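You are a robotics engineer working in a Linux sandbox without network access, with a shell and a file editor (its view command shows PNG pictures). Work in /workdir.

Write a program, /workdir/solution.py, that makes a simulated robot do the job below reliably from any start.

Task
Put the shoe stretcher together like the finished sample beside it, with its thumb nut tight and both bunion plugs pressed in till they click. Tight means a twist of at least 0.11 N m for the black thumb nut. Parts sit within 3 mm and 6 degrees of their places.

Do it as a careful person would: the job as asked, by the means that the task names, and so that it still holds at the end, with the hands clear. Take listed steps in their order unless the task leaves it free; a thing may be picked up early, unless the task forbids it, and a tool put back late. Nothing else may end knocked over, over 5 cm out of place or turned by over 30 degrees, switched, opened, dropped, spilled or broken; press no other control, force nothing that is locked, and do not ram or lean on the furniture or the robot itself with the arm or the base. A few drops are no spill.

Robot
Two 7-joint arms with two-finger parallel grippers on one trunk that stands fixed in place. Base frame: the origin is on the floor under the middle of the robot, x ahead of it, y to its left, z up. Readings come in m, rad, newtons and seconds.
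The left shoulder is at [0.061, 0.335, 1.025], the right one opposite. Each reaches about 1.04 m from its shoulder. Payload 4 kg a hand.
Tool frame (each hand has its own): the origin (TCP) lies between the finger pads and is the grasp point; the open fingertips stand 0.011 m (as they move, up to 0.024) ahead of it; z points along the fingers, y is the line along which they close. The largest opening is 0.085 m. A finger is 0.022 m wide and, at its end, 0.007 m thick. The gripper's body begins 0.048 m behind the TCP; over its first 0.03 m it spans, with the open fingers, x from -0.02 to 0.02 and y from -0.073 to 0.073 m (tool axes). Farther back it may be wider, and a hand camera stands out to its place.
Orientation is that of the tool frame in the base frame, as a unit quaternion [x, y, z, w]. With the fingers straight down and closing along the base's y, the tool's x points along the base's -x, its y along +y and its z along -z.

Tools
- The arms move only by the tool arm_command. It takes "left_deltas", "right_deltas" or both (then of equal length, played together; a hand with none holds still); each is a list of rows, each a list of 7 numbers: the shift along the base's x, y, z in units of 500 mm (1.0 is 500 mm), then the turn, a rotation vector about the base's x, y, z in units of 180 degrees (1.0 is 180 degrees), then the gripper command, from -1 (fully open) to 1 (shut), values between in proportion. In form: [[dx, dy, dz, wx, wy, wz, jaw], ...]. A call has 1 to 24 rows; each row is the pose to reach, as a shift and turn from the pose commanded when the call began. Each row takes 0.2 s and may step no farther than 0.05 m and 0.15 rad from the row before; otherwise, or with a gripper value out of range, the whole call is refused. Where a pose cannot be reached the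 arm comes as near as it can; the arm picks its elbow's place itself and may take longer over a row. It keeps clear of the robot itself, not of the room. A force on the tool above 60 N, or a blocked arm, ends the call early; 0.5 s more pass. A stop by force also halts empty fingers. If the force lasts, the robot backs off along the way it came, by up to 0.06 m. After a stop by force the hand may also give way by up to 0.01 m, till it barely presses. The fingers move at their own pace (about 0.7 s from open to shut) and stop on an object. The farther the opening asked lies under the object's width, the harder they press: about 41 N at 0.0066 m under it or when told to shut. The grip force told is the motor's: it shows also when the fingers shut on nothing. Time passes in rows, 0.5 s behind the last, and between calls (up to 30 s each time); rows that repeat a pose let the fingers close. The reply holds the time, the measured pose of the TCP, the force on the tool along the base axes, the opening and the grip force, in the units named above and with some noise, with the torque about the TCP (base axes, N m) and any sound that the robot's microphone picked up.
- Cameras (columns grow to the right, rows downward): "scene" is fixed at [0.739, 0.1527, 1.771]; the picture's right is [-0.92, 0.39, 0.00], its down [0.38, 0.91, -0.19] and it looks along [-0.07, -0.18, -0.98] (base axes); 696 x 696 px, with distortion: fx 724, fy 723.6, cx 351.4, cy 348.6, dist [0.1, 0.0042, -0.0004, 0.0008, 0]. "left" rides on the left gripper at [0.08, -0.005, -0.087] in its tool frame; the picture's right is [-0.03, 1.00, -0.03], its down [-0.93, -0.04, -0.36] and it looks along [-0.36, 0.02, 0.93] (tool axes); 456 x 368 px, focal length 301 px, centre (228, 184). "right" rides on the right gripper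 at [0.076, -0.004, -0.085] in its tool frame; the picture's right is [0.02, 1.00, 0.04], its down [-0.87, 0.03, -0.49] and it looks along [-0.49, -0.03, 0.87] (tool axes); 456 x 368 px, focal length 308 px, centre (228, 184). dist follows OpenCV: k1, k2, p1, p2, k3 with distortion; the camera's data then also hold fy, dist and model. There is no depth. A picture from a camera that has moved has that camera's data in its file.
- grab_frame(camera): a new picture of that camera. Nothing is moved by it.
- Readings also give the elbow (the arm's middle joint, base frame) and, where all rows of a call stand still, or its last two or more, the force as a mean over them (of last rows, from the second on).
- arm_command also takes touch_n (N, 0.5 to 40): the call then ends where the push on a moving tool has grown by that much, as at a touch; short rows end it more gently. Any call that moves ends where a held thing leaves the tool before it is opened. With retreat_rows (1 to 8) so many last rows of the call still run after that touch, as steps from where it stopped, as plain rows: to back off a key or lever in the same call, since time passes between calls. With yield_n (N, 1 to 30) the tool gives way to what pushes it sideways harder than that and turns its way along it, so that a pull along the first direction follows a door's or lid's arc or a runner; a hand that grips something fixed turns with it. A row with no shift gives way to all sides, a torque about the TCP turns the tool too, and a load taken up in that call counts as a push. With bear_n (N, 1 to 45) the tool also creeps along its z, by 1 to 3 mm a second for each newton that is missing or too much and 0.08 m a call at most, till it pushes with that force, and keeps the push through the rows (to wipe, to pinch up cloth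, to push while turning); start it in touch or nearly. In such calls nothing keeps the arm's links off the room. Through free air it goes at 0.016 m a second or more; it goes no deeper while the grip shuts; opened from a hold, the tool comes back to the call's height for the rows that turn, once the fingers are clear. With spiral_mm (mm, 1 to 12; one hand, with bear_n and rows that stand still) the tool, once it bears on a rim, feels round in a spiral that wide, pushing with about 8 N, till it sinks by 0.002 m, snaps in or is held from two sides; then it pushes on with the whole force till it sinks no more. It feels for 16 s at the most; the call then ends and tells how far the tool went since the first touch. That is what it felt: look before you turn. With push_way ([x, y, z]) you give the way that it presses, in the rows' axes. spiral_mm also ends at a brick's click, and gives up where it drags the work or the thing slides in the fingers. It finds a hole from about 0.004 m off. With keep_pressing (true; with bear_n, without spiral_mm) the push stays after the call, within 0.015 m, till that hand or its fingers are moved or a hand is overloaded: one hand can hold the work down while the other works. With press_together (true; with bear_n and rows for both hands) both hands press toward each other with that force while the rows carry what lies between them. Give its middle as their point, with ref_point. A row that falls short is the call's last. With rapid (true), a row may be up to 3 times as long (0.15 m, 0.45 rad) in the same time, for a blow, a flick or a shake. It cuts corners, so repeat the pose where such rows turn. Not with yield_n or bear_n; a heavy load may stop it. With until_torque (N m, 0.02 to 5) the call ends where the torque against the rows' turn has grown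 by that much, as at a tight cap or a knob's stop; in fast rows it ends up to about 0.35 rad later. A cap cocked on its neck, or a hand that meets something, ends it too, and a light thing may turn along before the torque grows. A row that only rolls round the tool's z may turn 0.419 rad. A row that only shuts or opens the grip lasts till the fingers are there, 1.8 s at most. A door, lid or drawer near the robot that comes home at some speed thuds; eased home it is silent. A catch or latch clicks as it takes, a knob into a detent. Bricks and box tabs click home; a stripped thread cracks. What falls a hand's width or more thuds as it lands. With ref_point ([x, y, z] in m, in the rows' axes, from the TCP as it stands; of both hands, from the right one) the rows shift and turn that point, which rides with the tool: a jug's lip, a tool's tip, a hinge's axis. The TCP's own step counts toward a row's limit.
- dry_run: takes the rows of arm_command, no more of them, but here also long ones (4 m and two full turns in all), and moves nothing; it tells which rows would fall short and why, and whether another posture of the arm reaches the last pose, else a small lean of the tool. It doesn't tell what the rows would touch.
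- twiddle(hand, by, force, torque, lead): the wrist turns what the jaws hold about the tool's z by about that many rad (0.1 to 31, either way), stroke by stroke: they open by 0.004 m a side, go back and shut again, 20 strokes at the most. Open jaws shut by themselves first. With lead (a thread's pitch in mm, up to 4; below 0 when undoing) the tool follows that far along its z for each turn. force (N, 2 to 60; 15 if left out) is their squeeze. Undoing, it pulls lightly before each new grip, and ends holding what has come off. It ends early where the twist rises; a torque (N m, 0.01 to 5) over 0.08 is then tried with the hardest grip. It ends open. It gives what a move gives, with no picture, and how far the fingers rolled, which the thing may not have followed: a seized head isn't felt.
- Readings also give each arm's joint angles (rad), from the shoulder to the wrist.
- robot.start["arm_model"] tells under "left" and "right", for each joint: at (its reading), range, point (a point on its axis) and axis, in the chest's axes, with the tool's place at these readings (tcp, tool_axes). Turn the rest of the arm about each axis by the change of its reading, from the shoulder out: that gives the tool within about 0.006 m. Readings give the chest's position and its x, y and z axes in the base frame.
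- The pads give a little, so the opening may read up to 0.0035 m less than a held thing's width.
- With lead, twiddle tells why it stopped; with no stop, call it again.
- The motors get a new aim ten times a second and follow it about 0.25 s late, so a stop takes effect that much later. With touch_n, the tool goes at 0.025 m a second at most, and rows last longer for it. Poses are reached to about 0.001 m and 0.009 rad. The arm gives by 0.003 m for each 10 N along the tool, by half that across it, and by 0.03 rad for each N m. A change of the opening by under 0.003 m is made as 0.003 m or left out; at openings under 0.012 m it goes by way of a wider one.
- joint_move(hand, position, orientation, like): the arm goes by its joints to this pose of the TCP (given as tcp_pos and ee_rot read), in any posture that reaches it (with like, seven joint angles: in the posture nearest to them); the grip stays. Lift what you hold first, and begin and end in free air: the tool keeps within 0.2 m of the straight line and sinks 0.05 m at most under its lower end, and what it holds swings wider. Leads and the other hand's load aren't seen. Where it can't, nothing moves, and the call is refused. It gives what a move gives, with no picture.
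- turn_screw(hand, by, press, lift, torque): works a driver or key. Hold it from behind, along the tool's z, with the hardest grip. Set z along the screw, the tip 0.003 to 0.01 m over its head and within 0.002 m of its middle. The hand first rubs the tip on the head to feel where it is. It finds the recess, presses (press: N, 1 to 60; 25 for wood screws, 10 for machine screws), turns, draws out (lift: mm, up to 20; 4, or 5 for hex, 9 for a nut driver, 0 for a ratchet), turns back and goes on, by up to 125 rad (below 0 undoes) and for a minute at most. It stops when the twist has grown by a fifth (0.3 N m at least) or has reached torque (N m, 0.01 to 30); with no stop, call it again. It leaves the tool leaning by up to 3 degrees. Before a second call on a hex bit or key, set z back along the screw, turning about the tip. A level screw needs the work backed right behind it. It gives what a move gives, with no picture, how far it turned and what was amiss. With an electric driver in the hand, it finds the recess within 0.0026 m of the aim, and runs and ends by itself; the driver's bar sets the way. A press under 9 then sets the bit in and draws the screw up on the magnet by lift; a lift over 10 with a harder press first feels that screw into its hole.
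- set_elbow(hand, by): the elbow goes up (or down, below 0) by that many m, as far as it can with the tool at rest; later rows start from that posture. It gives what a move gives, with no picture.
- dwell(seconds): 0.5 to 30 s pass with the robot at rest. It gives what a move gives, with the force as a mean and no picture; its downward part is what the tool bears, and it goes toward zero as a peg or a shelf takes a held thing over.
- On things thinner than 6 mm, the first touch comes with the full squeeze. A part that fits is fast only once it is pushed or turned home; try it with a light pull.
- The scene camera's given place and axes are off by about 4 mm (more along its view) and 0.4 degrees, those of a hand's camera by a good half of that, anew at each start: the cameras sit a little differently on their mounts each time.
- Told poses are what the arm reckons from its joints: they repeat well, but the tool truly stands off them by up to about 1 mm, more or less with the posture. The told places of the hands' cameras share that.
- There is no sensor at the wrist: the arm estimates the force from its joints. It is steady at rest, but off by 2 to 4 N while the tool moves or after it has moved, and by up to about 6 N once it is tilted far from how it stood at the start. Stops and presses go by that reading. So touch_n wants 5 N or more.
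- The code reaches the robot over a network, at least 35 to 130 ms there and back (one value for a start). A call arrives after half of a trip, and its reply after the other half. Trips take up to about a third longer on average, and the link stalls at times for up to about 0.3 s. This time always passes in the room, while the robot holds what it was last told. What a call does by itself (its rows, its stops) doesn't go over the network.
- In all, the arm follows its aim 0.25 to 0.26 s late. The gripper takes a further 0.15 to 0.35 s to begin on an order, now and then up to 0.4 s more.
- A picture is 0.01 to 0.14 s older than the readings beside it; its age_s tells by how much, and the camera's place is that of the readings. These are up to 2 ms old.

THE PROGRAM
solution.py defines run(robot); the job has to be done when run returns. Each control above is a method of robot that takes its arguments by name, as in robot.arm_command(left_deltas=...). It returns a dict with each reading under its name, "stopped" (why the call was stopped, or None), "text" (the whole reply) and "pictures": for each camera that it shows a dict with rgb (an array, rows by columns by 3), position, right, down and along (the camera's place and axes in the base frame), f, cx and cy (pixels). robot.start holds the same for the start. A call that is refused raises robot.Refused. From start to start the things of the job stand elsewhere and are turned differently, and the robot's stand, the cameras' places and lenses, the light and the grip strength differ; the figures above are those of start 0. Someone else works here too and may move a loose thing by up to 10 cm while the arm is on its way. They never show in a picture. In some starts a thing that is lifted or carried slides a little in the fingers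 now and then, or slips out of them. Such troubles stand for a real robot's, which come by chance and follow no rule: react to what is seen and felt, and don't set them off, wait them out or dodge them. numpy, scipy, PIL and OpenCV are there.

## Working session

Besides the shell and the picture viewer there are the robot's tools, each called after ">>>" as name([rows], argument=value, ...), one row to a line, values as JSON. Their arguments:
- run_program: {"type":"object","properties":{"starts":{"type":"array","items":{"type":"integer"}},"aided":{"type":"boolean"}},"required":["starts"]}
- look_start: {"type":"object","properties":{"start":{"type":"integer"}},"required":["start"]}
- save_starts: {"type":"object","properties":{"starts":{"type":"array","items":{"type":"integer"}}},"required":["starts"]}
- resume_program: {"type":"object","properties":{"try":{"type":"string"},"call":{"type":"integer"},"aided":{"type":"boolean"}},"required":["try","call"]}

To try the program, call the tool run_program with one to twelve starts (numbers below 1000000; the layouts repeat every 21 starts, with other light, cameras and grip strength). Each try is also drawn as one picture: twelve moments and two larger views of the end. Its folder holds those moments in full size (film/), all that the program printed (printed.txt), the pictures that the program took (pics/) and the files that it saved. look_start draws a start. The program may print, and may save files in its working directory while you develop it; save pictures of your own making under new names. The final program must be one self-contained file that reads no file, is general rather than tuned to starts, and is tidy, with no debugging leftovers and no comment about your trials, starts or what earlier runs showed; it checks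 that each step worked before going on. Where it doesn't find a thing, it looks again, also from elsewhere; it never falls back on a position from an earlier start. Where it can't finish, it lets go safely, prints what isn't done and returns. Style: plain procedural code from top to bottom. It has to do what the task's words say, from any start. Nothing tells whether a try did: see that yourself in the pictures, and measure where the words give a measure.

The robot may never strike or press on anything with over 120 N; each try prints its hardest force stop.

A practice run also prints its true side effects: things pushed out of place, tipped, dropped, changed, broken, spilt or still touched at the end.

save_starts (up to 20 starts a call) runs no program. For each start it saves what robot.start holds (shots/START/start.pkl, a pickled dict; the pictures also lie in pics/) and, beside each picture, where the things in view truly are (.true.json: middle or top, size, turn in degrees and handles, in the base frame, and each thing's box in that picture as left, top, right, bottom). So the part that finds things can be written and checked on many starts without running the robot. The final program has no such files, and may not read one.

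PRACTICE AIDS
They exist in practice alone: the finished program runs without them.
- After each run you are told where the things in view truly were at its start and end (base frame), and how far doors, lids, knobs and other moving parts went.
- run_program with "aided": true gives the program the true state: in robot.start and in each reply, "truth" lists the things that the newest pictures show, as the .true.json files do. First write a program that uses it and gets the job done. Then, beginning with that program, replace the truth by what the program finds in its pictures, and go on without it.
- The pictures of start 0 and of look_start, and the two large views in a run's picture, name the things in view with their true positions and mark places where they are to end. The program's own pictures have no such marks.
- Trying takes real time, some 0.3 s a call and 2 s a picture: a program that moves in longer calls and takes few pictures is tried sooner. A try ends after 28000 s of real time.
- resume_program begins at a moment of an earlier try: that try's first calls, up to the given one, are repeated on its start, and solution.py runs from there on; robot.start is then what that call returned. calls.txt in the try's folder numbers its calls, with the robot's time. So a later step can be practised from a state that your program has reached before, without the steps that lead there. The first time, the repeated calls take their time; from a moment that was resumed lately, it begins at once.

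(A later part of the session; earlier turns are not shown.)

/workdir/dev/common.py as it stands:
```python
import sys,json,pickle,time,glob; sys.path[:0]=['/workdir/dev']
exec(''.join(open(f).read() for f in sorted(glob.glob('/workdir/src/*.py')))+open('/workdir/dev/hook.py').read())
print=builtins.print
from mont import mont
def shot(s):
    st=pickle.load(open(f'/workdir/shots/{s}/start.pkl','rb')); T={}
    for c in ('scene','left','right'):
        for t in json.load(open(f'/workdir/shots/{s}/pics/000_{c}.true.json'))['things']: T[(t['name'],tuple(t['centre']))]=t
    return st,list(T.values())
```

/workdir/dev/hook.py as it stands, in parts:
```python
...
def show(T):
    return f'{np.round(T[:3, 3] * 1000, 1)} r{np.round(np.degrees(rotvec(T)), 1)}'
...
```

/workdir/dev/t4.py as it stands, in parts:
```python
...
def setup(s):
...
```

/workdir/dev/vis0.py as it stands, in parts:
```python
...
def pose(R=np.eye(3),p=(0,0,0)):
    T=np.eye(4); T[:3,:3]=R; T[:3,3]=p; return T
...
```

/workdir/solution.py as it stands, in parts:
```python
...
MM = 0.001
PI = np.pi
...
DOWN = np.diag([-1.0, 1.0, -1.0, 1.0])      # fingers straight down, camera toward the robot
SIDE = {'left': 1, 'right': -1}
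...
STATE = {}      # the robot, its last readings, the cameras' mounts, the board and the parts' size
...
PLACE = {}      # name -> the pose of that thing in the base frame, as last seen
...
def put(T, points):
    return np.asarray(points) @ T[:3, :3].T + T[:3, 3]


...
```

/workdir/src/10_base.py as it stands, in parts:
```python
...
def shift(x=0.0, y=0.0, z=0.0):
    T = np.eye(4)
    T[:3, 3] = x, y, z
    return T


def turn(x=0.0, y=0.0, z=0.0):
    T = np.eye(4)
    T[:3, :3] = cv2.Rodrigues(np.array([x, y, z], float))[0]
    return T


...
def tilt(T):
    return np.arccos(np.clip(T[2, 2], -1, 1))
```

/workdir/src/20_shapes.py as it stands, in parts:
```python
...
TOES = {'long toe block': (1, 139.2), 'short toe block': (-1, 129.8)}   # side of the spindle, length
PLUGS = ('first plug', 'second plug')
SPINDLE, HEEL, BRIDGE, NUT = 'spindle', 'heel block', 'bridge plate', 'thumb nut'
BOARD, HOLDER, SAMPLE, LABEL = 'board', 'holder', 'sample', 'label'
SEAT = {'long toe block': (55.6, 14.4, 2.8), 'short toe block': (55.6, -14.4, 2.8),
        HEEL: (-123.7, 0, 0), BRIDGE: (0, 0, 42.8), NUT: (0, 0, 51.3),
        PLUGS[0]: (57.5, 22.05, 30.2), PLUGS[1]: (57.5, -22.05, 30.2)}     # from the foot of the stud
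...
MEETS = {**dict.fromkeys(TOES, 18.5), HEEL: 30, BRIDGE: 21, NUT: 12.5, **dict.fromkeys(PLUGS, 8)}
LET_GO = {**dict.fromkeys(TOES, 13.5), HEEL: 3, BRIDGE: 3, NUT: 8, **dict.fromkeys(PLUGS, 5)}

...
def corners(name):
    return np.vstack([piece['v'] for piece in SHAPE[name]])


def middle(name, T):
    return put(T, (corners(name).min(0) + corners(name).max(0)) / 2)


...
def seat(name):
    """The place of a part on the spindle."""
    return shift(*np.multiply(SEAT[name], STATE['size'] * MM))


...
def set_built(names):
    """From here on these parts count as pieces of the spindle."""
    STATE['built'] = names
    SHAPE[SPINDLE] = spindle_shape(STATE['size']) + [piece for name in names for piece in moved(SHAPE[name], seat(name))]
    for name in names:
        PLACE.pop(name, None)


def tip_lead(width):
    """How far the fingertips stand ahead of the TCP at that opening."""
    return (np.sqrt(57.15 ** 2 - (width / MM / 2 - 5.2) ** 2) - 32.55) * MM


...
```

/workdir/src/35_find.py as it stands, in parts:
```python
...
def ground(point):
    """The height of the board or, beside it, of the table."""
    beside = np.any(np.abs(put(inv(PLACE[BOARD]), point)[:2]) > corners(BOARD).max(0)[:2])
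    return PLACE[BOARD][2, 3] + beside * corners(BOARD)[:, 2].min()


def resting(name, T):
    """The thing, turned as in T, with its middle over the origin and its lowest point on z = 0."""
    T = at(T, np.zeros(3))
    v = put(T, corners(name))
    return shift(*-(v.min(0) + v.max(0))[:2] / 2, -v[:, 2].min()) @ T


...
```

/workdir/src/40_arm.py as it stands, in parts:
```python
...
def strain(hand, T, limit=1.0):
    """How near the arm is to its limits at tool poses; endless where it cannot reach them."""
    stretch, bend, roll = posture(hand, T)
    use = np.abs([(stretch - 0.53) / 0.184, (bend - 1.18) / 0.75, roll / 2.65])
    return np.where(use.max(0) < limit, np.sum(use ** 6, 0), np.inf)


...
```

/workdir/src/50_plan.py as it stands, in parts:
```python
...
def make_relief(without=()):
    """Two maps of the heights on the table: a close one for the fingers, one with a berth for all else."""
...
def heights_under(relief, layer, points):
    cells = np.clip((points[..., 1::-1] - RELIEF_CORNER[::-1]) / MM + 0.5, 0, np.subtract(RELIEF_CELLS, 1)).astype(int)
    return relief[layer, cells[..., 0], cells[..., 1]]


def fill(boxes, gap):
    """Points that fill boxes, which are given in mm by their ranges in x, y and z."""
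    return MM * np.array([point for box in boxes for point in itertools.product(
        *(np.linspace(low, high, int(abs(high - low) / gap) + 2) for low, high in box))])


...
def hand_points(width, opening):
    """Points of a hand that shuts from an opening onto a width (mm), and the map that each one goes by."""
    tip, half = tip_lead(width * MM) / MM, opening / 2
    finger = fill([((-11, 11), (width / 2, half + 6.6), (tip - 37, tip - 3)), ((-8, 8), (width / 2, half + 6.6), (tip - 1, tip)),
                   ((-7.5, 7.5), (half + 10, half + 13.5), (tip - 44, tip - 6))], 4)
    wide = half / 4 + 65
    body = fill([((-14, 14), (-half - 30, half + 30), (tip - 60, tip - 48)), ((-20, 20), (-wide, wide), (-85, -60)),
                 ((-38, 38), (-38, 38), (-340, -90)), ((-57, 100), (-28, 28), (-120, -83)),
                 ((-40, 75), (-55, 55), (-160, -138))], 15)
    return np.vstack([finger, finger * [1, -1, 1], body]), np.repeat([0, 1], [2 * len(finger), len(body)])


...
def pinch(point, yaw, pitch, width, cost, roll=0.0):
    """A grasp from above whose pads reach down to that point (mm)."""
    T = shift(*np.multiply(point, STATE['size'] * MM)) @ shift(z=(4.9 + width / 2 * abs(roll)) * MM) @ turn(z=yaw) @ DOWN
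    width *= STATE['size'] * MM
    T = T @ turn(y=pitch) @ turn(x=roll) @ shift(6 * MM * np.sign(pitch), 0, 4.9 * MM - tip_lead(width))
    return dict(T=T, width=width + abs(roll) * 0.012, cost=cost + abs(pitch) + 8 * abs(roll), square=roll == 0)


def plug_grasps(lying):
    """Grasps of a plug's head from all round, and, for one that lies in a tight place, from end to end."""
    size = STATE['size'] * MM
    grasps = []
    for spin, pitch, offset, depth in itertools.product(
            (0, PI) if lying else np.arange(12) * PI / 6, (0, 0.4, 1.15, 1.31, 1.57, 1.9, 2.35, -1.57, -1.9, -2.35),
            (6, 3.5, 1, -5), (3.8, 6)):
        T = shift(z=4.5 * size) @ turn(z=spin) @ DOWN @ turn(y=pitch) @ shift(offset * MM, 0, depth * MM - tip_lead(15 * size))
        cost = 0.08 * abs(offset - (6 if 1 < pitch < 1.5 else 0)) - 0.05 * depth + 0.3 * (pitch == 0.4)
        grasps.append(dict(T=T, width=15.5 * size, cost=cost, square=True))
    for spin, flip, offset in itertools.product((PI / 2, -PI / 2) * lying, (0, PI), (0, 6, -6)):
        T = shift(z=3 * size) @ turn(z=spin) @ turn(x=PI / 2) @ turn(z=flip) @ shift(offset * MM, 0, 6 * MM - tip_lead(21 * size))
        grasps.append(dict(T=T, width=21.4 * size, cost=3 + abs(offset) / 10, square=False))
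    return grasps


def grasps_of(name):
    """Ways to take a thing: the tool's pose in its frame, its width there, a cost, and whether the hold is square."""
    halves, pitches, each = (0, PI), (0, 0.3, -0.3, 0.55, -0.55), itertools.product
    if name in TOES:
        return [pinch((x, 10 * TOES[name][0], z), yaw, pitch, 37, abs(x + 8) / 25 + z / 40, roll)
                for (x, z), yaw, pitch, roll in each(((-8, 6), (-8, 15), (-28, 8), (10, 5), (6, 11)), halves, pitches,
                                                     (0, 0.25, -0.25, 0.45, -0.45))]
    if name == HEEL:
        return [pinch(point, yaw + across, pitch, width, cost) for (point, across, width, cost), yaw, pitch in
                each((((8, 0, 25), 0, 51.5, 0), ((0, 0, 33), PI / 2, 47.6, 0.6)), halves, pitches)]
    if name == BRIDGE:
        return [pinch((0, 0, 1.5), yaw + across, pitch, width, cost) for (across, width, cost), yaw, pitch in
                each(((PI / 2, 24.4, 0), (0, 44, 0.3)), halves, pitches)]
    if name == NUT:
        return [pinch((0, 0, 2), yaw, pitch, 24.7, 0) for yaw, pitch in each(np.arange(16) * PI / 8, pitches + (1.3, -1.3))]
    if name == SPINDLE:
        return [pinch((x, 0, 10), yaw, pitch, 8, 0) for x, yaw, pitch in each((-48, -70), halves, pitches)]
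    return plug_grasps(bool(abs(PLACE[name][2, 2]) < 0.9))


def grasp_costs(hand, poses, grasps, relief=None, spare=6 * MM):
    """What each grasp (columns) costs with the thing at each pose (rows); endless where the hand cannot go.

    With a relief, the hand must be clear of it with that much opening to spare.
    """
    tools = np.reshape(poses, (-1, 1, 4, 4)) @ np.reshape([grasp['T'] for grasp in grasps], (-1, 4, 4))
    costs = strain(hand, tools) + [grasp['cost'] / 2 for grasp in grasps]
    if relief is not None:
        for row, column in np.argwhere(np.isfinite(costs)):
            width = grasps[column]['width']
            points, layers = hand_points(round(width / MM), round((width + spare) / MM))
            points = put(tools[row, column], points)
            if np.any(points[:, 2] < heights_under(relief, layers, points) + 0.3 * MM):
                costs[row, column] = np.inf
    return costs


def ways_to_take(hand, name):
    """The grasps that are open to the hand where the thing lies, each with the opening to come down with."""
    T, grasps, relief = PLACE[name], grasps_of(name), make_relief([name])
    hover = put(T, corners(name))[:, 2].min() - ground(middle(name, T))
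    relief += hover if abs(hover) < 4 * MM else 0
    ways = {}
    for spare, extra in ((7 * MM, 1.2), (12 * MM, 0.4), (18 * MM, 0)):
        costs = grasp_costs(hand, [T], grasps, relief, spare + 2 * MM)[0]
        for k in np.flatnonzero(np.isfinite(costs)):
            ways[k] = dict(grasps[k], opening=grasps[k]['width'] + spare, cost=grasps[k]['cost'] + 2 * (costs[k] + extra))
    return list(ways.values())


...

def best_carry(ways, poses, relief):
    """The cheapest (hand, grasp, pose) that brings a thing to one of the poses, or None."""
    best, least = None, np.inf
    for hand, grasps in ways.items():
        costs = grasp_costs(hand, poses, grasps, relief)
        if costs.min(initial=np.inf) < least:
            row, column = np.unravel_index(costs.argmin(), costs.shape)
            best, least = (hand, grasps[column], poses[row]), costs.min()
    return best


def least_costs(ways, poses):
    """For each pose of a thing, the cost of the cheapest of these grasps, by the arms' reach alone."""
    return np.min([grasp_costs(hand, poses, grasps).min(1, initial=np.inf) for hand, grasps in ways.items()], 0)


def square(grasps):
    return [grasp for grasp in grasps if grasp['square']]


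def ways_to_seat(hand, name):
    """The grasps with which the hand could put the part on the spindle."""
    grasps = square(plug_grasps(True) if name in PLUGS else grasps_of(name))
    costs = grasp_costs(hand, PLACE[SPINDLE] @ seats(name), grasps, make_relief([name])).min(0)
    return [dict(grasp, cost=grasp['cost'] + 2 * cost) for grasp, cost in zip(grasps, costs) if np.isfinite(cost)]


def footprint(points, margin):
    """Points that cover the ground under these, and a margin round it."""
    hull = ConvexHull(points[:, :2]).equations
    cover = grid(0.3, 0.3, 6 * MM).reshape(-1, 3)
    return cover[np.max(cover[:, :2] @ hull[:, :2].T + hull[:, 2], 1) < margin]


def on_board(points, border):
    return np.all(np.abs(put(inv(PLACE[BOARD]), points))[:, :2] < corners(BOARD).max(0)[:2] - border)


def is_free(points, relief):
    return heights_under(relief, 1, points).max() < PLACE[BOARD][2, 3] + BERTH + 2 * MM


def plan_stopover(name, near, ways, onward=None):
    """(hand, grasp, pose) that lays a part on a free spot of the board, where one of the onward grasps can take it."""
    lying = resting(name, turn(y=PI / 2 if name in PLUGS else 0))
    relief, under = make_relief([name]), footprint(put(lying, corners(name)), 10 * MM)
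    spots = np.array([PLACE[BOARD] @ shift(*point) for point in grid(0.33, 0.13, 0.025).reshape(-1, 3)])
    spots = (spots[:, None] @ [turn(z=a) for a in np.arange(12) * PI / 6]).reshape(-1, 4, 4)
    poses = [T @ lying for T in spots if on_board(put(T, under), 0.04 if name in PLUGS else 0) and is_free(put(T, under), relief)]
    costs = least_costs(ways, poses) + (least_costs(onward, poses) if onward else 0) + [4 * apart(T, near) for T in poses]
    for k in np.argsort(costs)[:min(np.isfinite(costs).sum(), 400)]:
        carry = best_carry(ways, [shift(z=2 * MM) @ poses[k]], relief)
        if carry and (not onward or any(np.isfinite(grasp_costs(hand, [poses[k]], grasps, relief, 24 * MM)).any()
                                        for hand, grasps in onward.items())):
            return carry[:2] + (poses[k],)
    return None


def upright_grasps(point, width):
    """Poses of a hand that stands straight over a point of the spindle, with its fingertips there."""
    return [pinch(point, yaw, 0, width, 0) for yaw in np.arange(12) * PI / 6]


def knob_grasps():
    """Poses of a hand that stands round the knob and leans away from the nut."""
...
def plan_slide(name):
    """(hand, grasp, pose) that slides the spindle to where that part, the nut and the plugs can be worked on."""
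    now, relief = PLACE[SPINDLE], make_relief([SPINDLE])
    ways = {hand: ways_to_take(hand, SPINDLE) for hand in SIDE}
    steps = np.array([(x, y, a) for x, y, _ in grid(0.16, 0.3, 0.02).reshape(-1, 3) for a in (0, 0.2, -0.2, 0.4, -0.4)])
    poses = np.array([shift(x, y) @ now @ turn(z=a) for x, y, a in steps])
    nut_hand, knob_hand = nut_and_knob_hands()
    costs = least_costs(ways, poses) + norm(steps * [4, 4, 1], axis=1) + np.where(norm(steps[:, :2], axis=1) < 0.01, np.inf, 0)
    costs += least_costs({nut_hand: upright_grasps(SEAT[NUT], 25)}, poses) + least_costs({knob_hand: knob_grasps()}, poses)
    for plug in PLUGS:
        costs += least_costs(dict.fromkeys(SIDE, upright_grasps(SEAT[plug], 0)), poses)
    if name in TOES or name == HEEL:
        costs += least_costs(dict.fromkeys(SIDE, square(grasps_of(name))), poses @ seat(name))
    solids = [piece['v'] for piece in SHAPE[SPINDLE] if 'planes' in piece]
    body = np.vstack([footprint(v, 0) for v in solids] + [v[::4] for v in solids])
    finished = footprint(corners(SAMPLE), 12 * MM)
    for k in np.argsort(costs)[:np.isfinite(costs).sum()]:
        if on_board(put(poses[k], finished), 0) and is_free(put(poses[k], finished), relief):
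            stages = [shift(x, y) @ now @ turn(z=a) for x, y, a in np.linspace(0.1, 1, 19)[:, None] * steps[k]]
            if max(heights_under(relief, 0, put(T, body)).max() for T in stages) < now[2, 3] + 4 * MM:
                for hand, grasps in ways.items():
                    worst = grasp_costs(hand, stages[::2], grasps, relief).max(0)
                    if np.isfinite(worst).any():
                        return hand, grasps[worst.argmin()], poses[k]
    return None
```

```bash
cd /workdir && python3 - <<'E'
s=open('src/50_plan.py').read()
s=s.replace("""    finger = fill([((-11, 11), (width / 2, half + 6.6), (tip - 37, tip - 3)), ((-8, 8), (width / 2, half + 6.6), (tip - 1, tip)),
                   ((-7.5, 7.5), (half + 10, half + 13.5), (tip - 44, tip - 6))], 4)
""","""    pad = [((-x, x), (width / 2, half + 6.6), (tip - back, tip - front)) for x, back, front in ((11, 37, 4.5), (9.5, 2, 1.4), (6.3, 1, 0))]
    finger = fill(pad + [((-7.5, 7.5), (half + 10, half + 13.5), (tip - 44, tip - 6))], 4)
""")
a=s.index('def plug_grasps'); b=s.index('def grasps_of')
s=s[:a]+'''def plug_grasps(lying):
    """Grasps of a plug's head from all round, and, for one that lies in a tight place, from end to end."""
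    size = STATE['size'] * MM
    # The tool's pitch from the dome, and how far the head's middle is from the pad's middle line and from its tip (mm).
    holds = [(0, 0, 3.5), (0.4, 3, 3), (2.35, 0, 3.5), (-2.35, 0, 3.5), (2.35, -4, 6), (2.35, 4, 6), (-2.35, -4, 6), (-2.35, 4, 6)]
    for lean, offset, side in itertools.product((0.42, 0.34, 0.26, 0, -0.35), (6, 4, 2, 0, -6), (1, -1)):
        depth = 4.87 + (7.75 * size / MM - 5.8 - 6.1 * abs(np.sin(lean)) - offset * np.sin(lean)) / np.cos(lean)
        holds += [(side * (PI / 2 - lean), side * offset, depth)] * int(depth > 2.9)
    grasps = []
    for spin, (pitch, offset, depth) in itertools.product((0, PI) if lying else np.arange(12) * PI / 6, holds):
        T = shift(z=4.5 * size) @ turn(z=spin) @ DOWN @ turn(y=pitch) @ shift(offset * MM, 0, depth * MM - tip_lead(15 * size))
        grasps.append(dict(T=T, width=15.5 * size, cost=1 - 0.15 * depth, square=True))
    for spin, flip, offset in itertools.product((PI / 2, -PI / 2) * lying, (0, PI), (0, 6, -6)):
        T = shift(z=3 * size) @ turn(z=spin) @ turn(x=PI / 2) @ turn(z=flip) @ shift(offset * MM, 0, 6 * MM - tip_lead(21 * size))
        grasps.append(dict(T=T, width=21.4 * size, cost=3 + abs(offset) / 10, square=False))
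    return grasps


'''+s[b:]
a=s.index("    costs += least_costs({nut_hand"); b=s.index("    solids = [")
s=s[:a]+'''    needs = {part: least_costs(dict.fromkeys(SIDE, square(grasps_of(part))), poses @ seat(part)) for part in (*TOES, HEEL, BRIDGE)}
    needs[NUT] = least_costs({nut_hand: upright_grasps(SEAT[NUT], 25)}, poses) + least_costs({knob_hand: knob_grasps()}, poses)
    needs.update({plug: least_costs(dict.fromkeys(SIDE, upright_grasps(SEAT[plug], 0)), poses) for plug in PLUGS})
    costs += needs[name] + sum(np.minimum(need, 3) for part, need in needs.items() if part not in STATE['built'])
'''+s[b:]
s=s.replace("finished = footprint(corners(SAMPLE), 12 * MM)","finished = footprint(corners(SAMPLE), 7 * MM)")
open('src/50_plan.py','w').write(s)
E
export OMP_NUM_THREADS=1 OPENBLAS_NUM_THREADS=1; (python3 dev/t4.py 'range(0,10)' > /tmp/a.txt 2>&1 &) ; python3 dev/t4.py 'range(10,21)' > /tmp/b.txt 2>&1; sleep 8; cat /tmp/a.txt /tmp/b.txt | sed 's/0\././g'
```

```text
0: | long slidel.06 relayr.18 r.8 | shor r.5 | heel l.4 | brid l.5 | thum r.3 | firs r1.3 | seco r1.5 5
1: | long r1.7 | shor slider.10 slider.02 slider.02 | heel l1.3 | brid r.5 | thum r.5 | firs slider.06 slider.02 slider.02 | seco r.9 8
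2: | long r.7 | shor r1.0 | heel l1.1 | brid r.5 | thum r.3 | firs r.8 | seco slider.03 slidel.03 slidel.02 5
3: | long relayr.02 l1.6 | shor relayr.08 l1.3 | heel l.6 | brid l.4 | thum l.4 Slidel.15 | firs slidel.02 l1.8 | seco NOTAKE 5
4: | long relayr.02! r1.3 | shor relayr.06 r1.7 | heel l1.0 | brid l.8 | thum l.9 | firs FAIL | seco NOTAKE 4
5: | long r2.0 | shor relayr.04 l2.5 | heel l1.5 | brid r.4 | thum NOTAKE | firs NOTAKE | seco r.8 3
6: | long slidel.07 r3.2 | shor r1.0 | heel r.8 | brid r.8 | thum r.3 | firs r.9 | seco NOTAKE 3
7: | long r.5 | shor r.9 | heel l1.3 | brid r.3 | thum r.1 | firs slidel.02 slidel.02 slidel.02 | seco slidel.02 slidel.02 slidel.02 9
8: | long relayr.04 l.9 | shor relayr.13 l.9 | heel l.4 | brid l.5 | thum l.4 Slidel.14 | firs NOTAKE | seco r1.2 4
9: | long r1.6 | shor r.5 | heel l1.1 | brid r.6 | thum r.3 | firs slider.04 slider.02 slider.02 | seco r.8 5
10: | long r1.3 | shor r2.0 | heel l.6 | brid r.4 | thum r.3 | firs r2.2 | seco slidel.04 slidel.03 slidel.02 6
11: | long slidel.09 r.6 | shor r.5 | heel l1.4 | brid r.7 | thum r.1 | firs slidel.06 slidel.02 slider.02 | seco slider.02 slidel.02 slidel.02 10
12: | long r.2 | shor r.7 | heel l.5 | brid r.3 | thum r.1 | firs NOTAKE | seco r.9 3
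13: | long r.9 | shor r2.4 | heel l.4 | brid l.4 | thum r.3 | firs slidel.06 NOTAKE | seco slidel.02 slidel.02 slidel.03 7
14: | long r1.2 | shor r.4 | heel l.3 | brid r.3 | thum r.3 | firs slidel.03 slidel.02 slidel.02 | seco r.9 6
15: | long r.5 | shor r2.0 | heel l.4 | brid r.3 | thum r.3 | firs r.8 | seco r1.3 2
16: | long l.9 | shor slidel.13 slidel.02 slidel.02 | heel l.6 | brid l.7 | thum r.3 | firs slidel.02 slidel.03 slidel.02 | seco r.9 9
17: | long r.3 | shor r.6 | heel l1.2 | brid r.3 | thum r.1 Slidel.04 | firs slidel.02 slidel.02 slidel.02 | seco r.8 6
18: | long r.8 | shor r1.0 | heel l.7 | brid r.3 | thum r.2 | firs NOTAKE | seco r.8 2
19: | long r.2 | shor r1.0 | heel r.5 | brid r.1 | thum r.0 | firs slidel.02 slidel.02 slidel.02 | seco r.9 5
20: | long r2.0 | shor r1.2 | heel r1.5 | brid r.4 | thum r.5 Slider.04 | firs r1.0 | seco NOTAKE 2
```

```bash
cd /workdir && sed -i 's/LET_GO = {\*\*dict.fromkeys(TOES, 13.5)/LET_GO = {**dict.fromkeys(TOES, 14.5)/; s/NUT: 8, \*\*dict.fromkeys(PLUGS, 5)/NUT: 8, **dict.fromkeys(PLUGS, 6)/' src/20_shapes.py && cat > dev/t5.py <<'E'
import sys; sys.argv=['','[]']
exec(open('/workdir/dev/t4.py').read())
def why(hand,pose,g,relief,spare=.006):
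    T=pose@g['T']; P,L=hand_points(round(g['width']/MM),round((g['width']+spare)/MM)); Q=put(T,P); d=Q[:,2]-heights_under(relief,L,Q)
    return round(float(strain(hand,T)),1), round(float(d.min())*1000,1), (P[d.argmin()]*1000).round()
for s in (19,7,11):
    setup(s); set_built(list(SEAT)[:5]); n=PLUGS[0]; R=make_relief([n])
    ways={h:ways_to_take(h,n) for h in SIDE}; on={h:ways_to_seat(h,n) for h in SIDE}
    d=lambda g:(round(float(PI-tilt(g['T'])),2),round(float(put(inv(g['T']),[0,0,.0045])[0]*1000)))
    print(s,show(PLACE[n]),'\n ways',[d(g) for g in ways['right']],'\n on',[d(g) for g in on['right']])
    L=PLACE[BOARD]@shift(.25,-.05)@resting(n,turn(y=PI/2))
    print([why('right',L,g,R,.024) for g in on['right'] if why('right',L,g,R)[1]>-20])
E
python3 dev/t5.py
```

```text
19 [ 465.4 -113.6  734. ] r[-109.2  -31.3 -109.2] 
 ways [(1.15, 0), (1.15, 6), (1.23, 0), (1.23, 6), (1.31, 0), (1.31, 6), (1.57, 0), (1.57, 6), (1.92, -2), (1.92, 0), (1.57, 0), (1.57, -6), (1.92, 2), (1.92, 0), (1.57, -6), (1.57, 6)] 
 on [(0.0, 0), (0.4, -3), (1.15, -2), (1.15, 0), (1.23, -4), (1.23, -2), (1.23, 0), (1.31, -6), (0.0, 0), (0.4, -3), (1.15, -2), (1.15, 0), (1.23, -4), (1.23, -2), (1.23, 0), (1.31, -6)]
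[(0.1, 1.3, array([10.,  8., 23.])), (0.1, 1.3, array([10.,  8., 23.])), (0.1, 1.1, array([ 6.,  8., 25.])), (0.1, 1.1, array([ 6.,  8., 25.])), (0.1, 1.1, array([ 6.,  8., 25.])), (0.1, 1.0, array([ 6.,  8., 25.]))]
7 [573.7 -73.4 730. ] r[ 23.5 -87.8  23.5] 
 ways [(1.15, 6), (1.23, 6), (1.31, 6), (1.15, -6), (1.23, -6), (1.31, -6), (1.57, -6), (1.92, 4), (1.92, 2), (1.92, 0), (1.57, 0), (1.57, 6), (1.57, 0), (1.57, -6)] 
 on [(0.0, 0), (0.4, -3), (1.15, -2), (1.15, 0), (1.23, -4), (1.23, -2), (1.23, 0), (1.31, -6), (1.31, -4), (1.31, -2), (0.0, 0), (0.4, -3), (1.15, -2), (1.15, 0), (1.23, -4), (1.23, -2), (1.23, 0), (1.31, -6), (1.31, -4), (1.31, -2)]
[(0.1, 1.2, array([ 10., -26.,  23.])), (0.1, 1.2, array([ 10., -26.,  23.])), (0.1, 1.1, array([  6., -26.,  25.])), (0.1, 1.1, array([  6., -26.,  25.])), (0.1, 1.1, array([  6., -26.,  25.])), (0.1, 1.0, array([  6., -26.,  25.])), (0.1, 1.0, array([  6., -26.,  25.])), (0.1, 1.0, array([  6., -26.,  25.]))]
11 [614.8 -67.2 744. ] r[-100.8  -41.8 -100.8] 
 ways [(1.31, -6), (1.31, -4), (1.31, -2), (1.31, 0), (1.31, 6), (1.57, -6), (1.57, -4), (1.57, -2), (1.57, 0), (1.57, 6), (1.92, -6), (1.92, -4), (1.92, -2), (1.92, 0), (1.57, 0), (1.57, 6), (1.57, 0), (1.57, -6)] 
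 on [(0.4, -3), (1.15, -2), (1.23, -6), (1.23, -4), (1.23, -2), (0.4, -3), (1.15, -2), (1.23, -6), (1.23, -4), (1.23, -2)]
[(0.1, 1.3, array([ 10., -27.,  23.])), (0.1, 1.2, array([  6., -27.,  25.])), (0.1, 1.2, array([  6., -27.,  25.])), (0.1, 1.2, array([  6., -27.,  25.]))]
```

```bash
cd /workdir && cat >> dev/t5.py <<'E'
    lying = resting(n, turn(y=PI / 2)); under=footprint(put(lying, corners(n)), 10 * MM)
    print(len(under), best_carry(ways,[shift(z=.002)@L],R) is not None, plan_stopover(n,PLACE[n],ways) is not None, plan_stopover(n,PLACE[n],ways,on) is not None)
    print([why('right',shift(z=.002)@L,g,R) for g in ways['right']][:4])
E
python3 dev/t5.py | cut -c1-300 | grep -v '^ '
```

```text
19 [ 465.4 -113.6  734. ] r[-109.2  -31.3 -109.2] 
[(0.1, 1.3, array([10.,  8., 23.])), (0.1, 1.3, array([10.,  8., 23.])), (0.1, 1.1, array([ 6.,  8., 25.])), (0.1, 1.1, array([ 6.,  8., 25.])), (0.1, 1.1, array([ 6.,  8., 25.])), (0.1, 1.0, array([ 6.,  8., 25.]))]
31 False False False
[(inf, -343.0, array([ -38.,  -38., -340.])), (inf, -343.0, array([ -38.,  -38., -340.])), (inf, -350.4, array([ -38.,  -38., -340.])), (inf, -350.4, array([ -38.,  -38., -340.]))]
7 [573.7 -73.4 730. ] r[ 23.5 -87.8  23.5] 
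[(0.1, 1.2, array([ 10., -26.,  23.])), (0.1, 1.2, array([ 10., -26.,  23.])), (0.1, 1.1, array([  6., -26.,  25.])), (0.1, 1.1, array([  6., -26.,  25.])), (0.1, 1.1, array([  6., -26.,  25.])), (0.1, 1.0, array([  6., -26.,  25.])), (0.1, 1.0, array([  6., -26.,  25.])), (0.1, 1.0, array([  6., -2
31 False False False
[(inf, -343.0, array([ -38.,   38., -340.])), (inf, -350.4, array([ -38.,   38., -340.])), (inf, -355.5, array([ -38.,   38., -340.])), (inf, -343.0, array([  38.,  -38., -340.]))]
11 [614.8 -67.2 744. ] r[-100.8  -41.8 -100.8] 
[(0.1, 1.3, array([ 10., -27.,  23.])), (0.1, 1.2, array([  6., -27.,  25.])), (0.1, 1.2, array([  6., -27.,  25.])), (0.1, 1.2, array([  6., -27.,  25.]))]
37 False False False
[(inf, -354.7, array([ -38.,   38., -340.])), (inf, -354.7, array([ -38.,   38., -340.])), (inf, -354.7, array([ -38.,   38., -340.])), (inf, -354.7, array([ -38.,   38., -340.]))]
```

```bash
cd /workdir && python3 - <<'E'
s=open('src/50_plan.py').read()
s=s.replace("def plug_grasps(lying):","def plug_grasps():")
s=s.replace("""    for spin, (pitch, offset, depth) in itertools.product((0, PI) if lying else np.arange(12) * PI / 6, holds):
        T = shift(z=4.5 * size) @ turn(z=spin) @ DOWN""","""    for pitch, offset, depth in holds:
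        T = shift(z=4.5 * size) @ DOWN""")
s=s.replace("""    for spin, flip, offset in itertools.product((PI / 2, -PI / 2) * lying, (0, PI), (0, 6, -6)):
        T = shift(z=3 * size) @ turn(z=spin) @ turn(x=PI / 2)""","""    for flip, offset in itertools.product((0, PI), (0, 6, -6)):
        T = shift(z=3 * size) @ turn(z=PI / 2) @ turn(x=PI / 2)""")
s=s.replace("""        return [pinch((0, 0, 2), yaw, pitch, 24.7, 0) for yaw, pitch in each(np.arange(16) * PI / 8, pitches + (1.3, -1.3))]""",
"""        return [pinch((0, 0, z), 0, pitch, 24.7, z / 5) for z, pitch in each((2, 5), pitches + (0.8, -0.8))]""")
s=s.replace("return plug_grasps(bool(abs(PLACE[name][2, 2]) < 0.9))","return plug_grasps()")
s=s.replace("square(plug_grasps(True) if name in PLUGS else grasps_of(name))","square(grasps_of(name))")
s=s.replace("""    costs = strain(hand, tools) + [grasp['cost'] / 2 for grasp in grasps]
""","""    costs = strain(hand, tools) + [grasp['cost'] / 2 for grasp in grasps] + np.where(tools[..., 2, 2] > -0.2, np.inf, 0)
""")
a=s.index('def ways_to_take'); b=s.index('def best_carry')
s=s[:a]+'''def symmetries(name):
    count = 24 if name in PLUGS + (NUT,) else 2 if name == BRIDGE else 1
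    return np.array([turn(z=a) for a in np.arange(count) * 2 * PI / count])


def ways_to_take(hand, name):
    """The grasps that are open to the hand where the thing lies, each with its pose and the opening to come with."""
    T, grasps, relief = PLACE[name], grasps_of(name), make_relief([name])
    hover = put(T, corners(name))[:, 2].min() - ground(middle(name, T))
    relief += hover if abs(hover) < 4 * MM else 0
    poses, ways = T @ symmetries(name), {}
    for spare, extra in ((7 * MM, 1.2), (12 * MM, 0.4), (18 * MM, 0)):
        costs = grasp_costs(hand, poses, grasps, relief, spare + 2 * MM) + extra
        for k, cost in enumerate(2 * costs.min(0)):
            if cost < ways.get(k, {'cost': np.inf})['cost']:
                ways[k] = dict(grasps[k], pose=poses[costs[:, k].argmin()], opening=grasps[k]['width'] + spare, cost=cost)
    return list(ways.values())


def seats(name):
    """The poses on the spindle in which a part may be let go."""
    return shift(z=LET_GO[name] * MM) @ seat(name) @ symmetries(name)


'''+s[b:]
s=s.replace("""    poses = [T @ lying for T in spots if on_board(put(T, under), 0.04 if name in PLUGS else 0) and is_free(put(T, under), relief)]
""","""    border, rolls = (0.04, (0, PI)) if name in PLUGS else (0, (0,))
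    poses = [T @ lying @ turn(z=roll) for T in spots if on_board(put(T, under), border) and is_free(put(T, under), relief)
             for roll in rolls]
""")
s=s.replace("[grasp['cost'] / 2 for grasp in grasps]","[grasp['cost'] for grasp in grasps]").replace("enumerate(2 * costs.min(0))","enumerate(costs.min(0))").replace("dict(grasp, cost=grasp['cost'] + 2 * cost)","dict(grasp, cost=cost)")
open('src/50_plan.py','w').write(s)
E
export OMP_NUM_THREADS=1 OPENBLAS_NUM_THREADS=1; (python3 dev/t4.py 'range(0,10)' > /tmp/a.txt 2>&1 &) ; python3 dev/t4.py 'range(10,21)' > /tmp/b.txt 2>&1; sleep 8; cat /tmp/a.txt /tmp/b.txt | sed 's/0\././g'
```

```text
0: | long slidel.06 relayr.18 r.8 | shor r.5 | heel l.4 | brid l.5 | thum r.7 | firs r1.2 | seco r1.4 3
1: | long r1.7 | shor r1.2 | heel relayl.03 r.9 | brid r.5 | thum r.9 | firs relayr.02 r.7 | seco r1.4 3
2: | long r.7 | shor r1.0 | heel l1.1 | brid r.5 | thum r.7 | firs r.7 | seco relayr.09 r.6 2
3: | long relayr.02 l1.6 | shor relayr.08 l1.3 | heel l.6 | brid l.4 | thum l.8 Slidel.16 | firs l1.9 | seco NOTAKE 3
4: | long relayr.02! r1.3 | shor relayr.06 r1.7 | heel l1.0 | brid l.8 | thum r1.2 | firs FAIL | seco NOTAKE 3
5: | long r2.0 | shor r1.7 | heel l1.5 | brid r.4 | thum r.9 | firs NOTAKE | seco r.7 2
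6: | long slidel.07 r3.2 | shor r1.0 | heel r.8 | brid r.8 | thum r.7 | firs r.8 | seco NOTAKE 2
7: | long r.5 | shor r.5 | heel l1.3 | brid r.3 | thum r.5 | firs relayl.02 r.7 | seco relayr.08 r.8 3
8: | long relayr.04 l.9 | shor r1.7 | heel l.4 | brid l.5 | thum l.8 Slidel.14 | firs NOTAKE | seco r1.0 2
9: | long r1.6 | shor r.5 | heel l1.1 | brid r.6 | thum r.7 | firs relayr.10 r.7 | seco r.6 2
10: | long r1.3 | shor r2.0 | heel l.6 | brid r.4 | thum r.7 | firs r2.2 | seco slidel.04 slidel.03 slidel.02 5
11: | long slidel.11 r.6 | shor r.5 | heel l1.5 | brid r.7 | thum r.5 | firs relayl.05 r1.7 | seco relayl.05 r.7 4
12: | long r.2 | shor r.7 | heel l.5 | brid r.3 | thum r.5 | firs NOTAKE | seco r.7 2
13: | long r.9 | shor r2.4 | heel l.4 | brid l.4 | thum r.7 | firs slidel.06 NOTAKE | seco relayl.10 r.9 3
14: | long r1.2 | shor r.4 | heel l.3 | brid r.3 | thum r.7 | firs relayl.10 r1.0 | seco r.8 2
15: | long r.5 | shor r1.1 | heel l.4 | brid r.3 | thum r.7 | firs r.7 | seco r1.3 2
16: | long l.9 | shor slidel.11 slidel.04 slidel.02 | heel l.6 | brid l.7 | thum r.7 | firs slidel.02 slidel.03 slidel.02 | seco r.9 6
17: | long r.3 | shor r.6 | heel l1.2 | brid r.3 | thum r.5 Slidel.04 | firs relayl.02 r1.0 | seco r.8 3
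18: | long r.8 | shor r1.1 | heel l.7 | brid r.3 | thum r.6 | firs NOTAKE | seco r.7 2
19: | long r.2 | shor r1.0 | heel r.5 | brid r.1 | thum r.4 | firs r2.0 | seco r.7 2
20: | long r2.0 | shor r1.2 | heel r1.5 | brid r.4 | thum r.9 Slider.04 | firs r1.0 | seco NOTAKE 2
```

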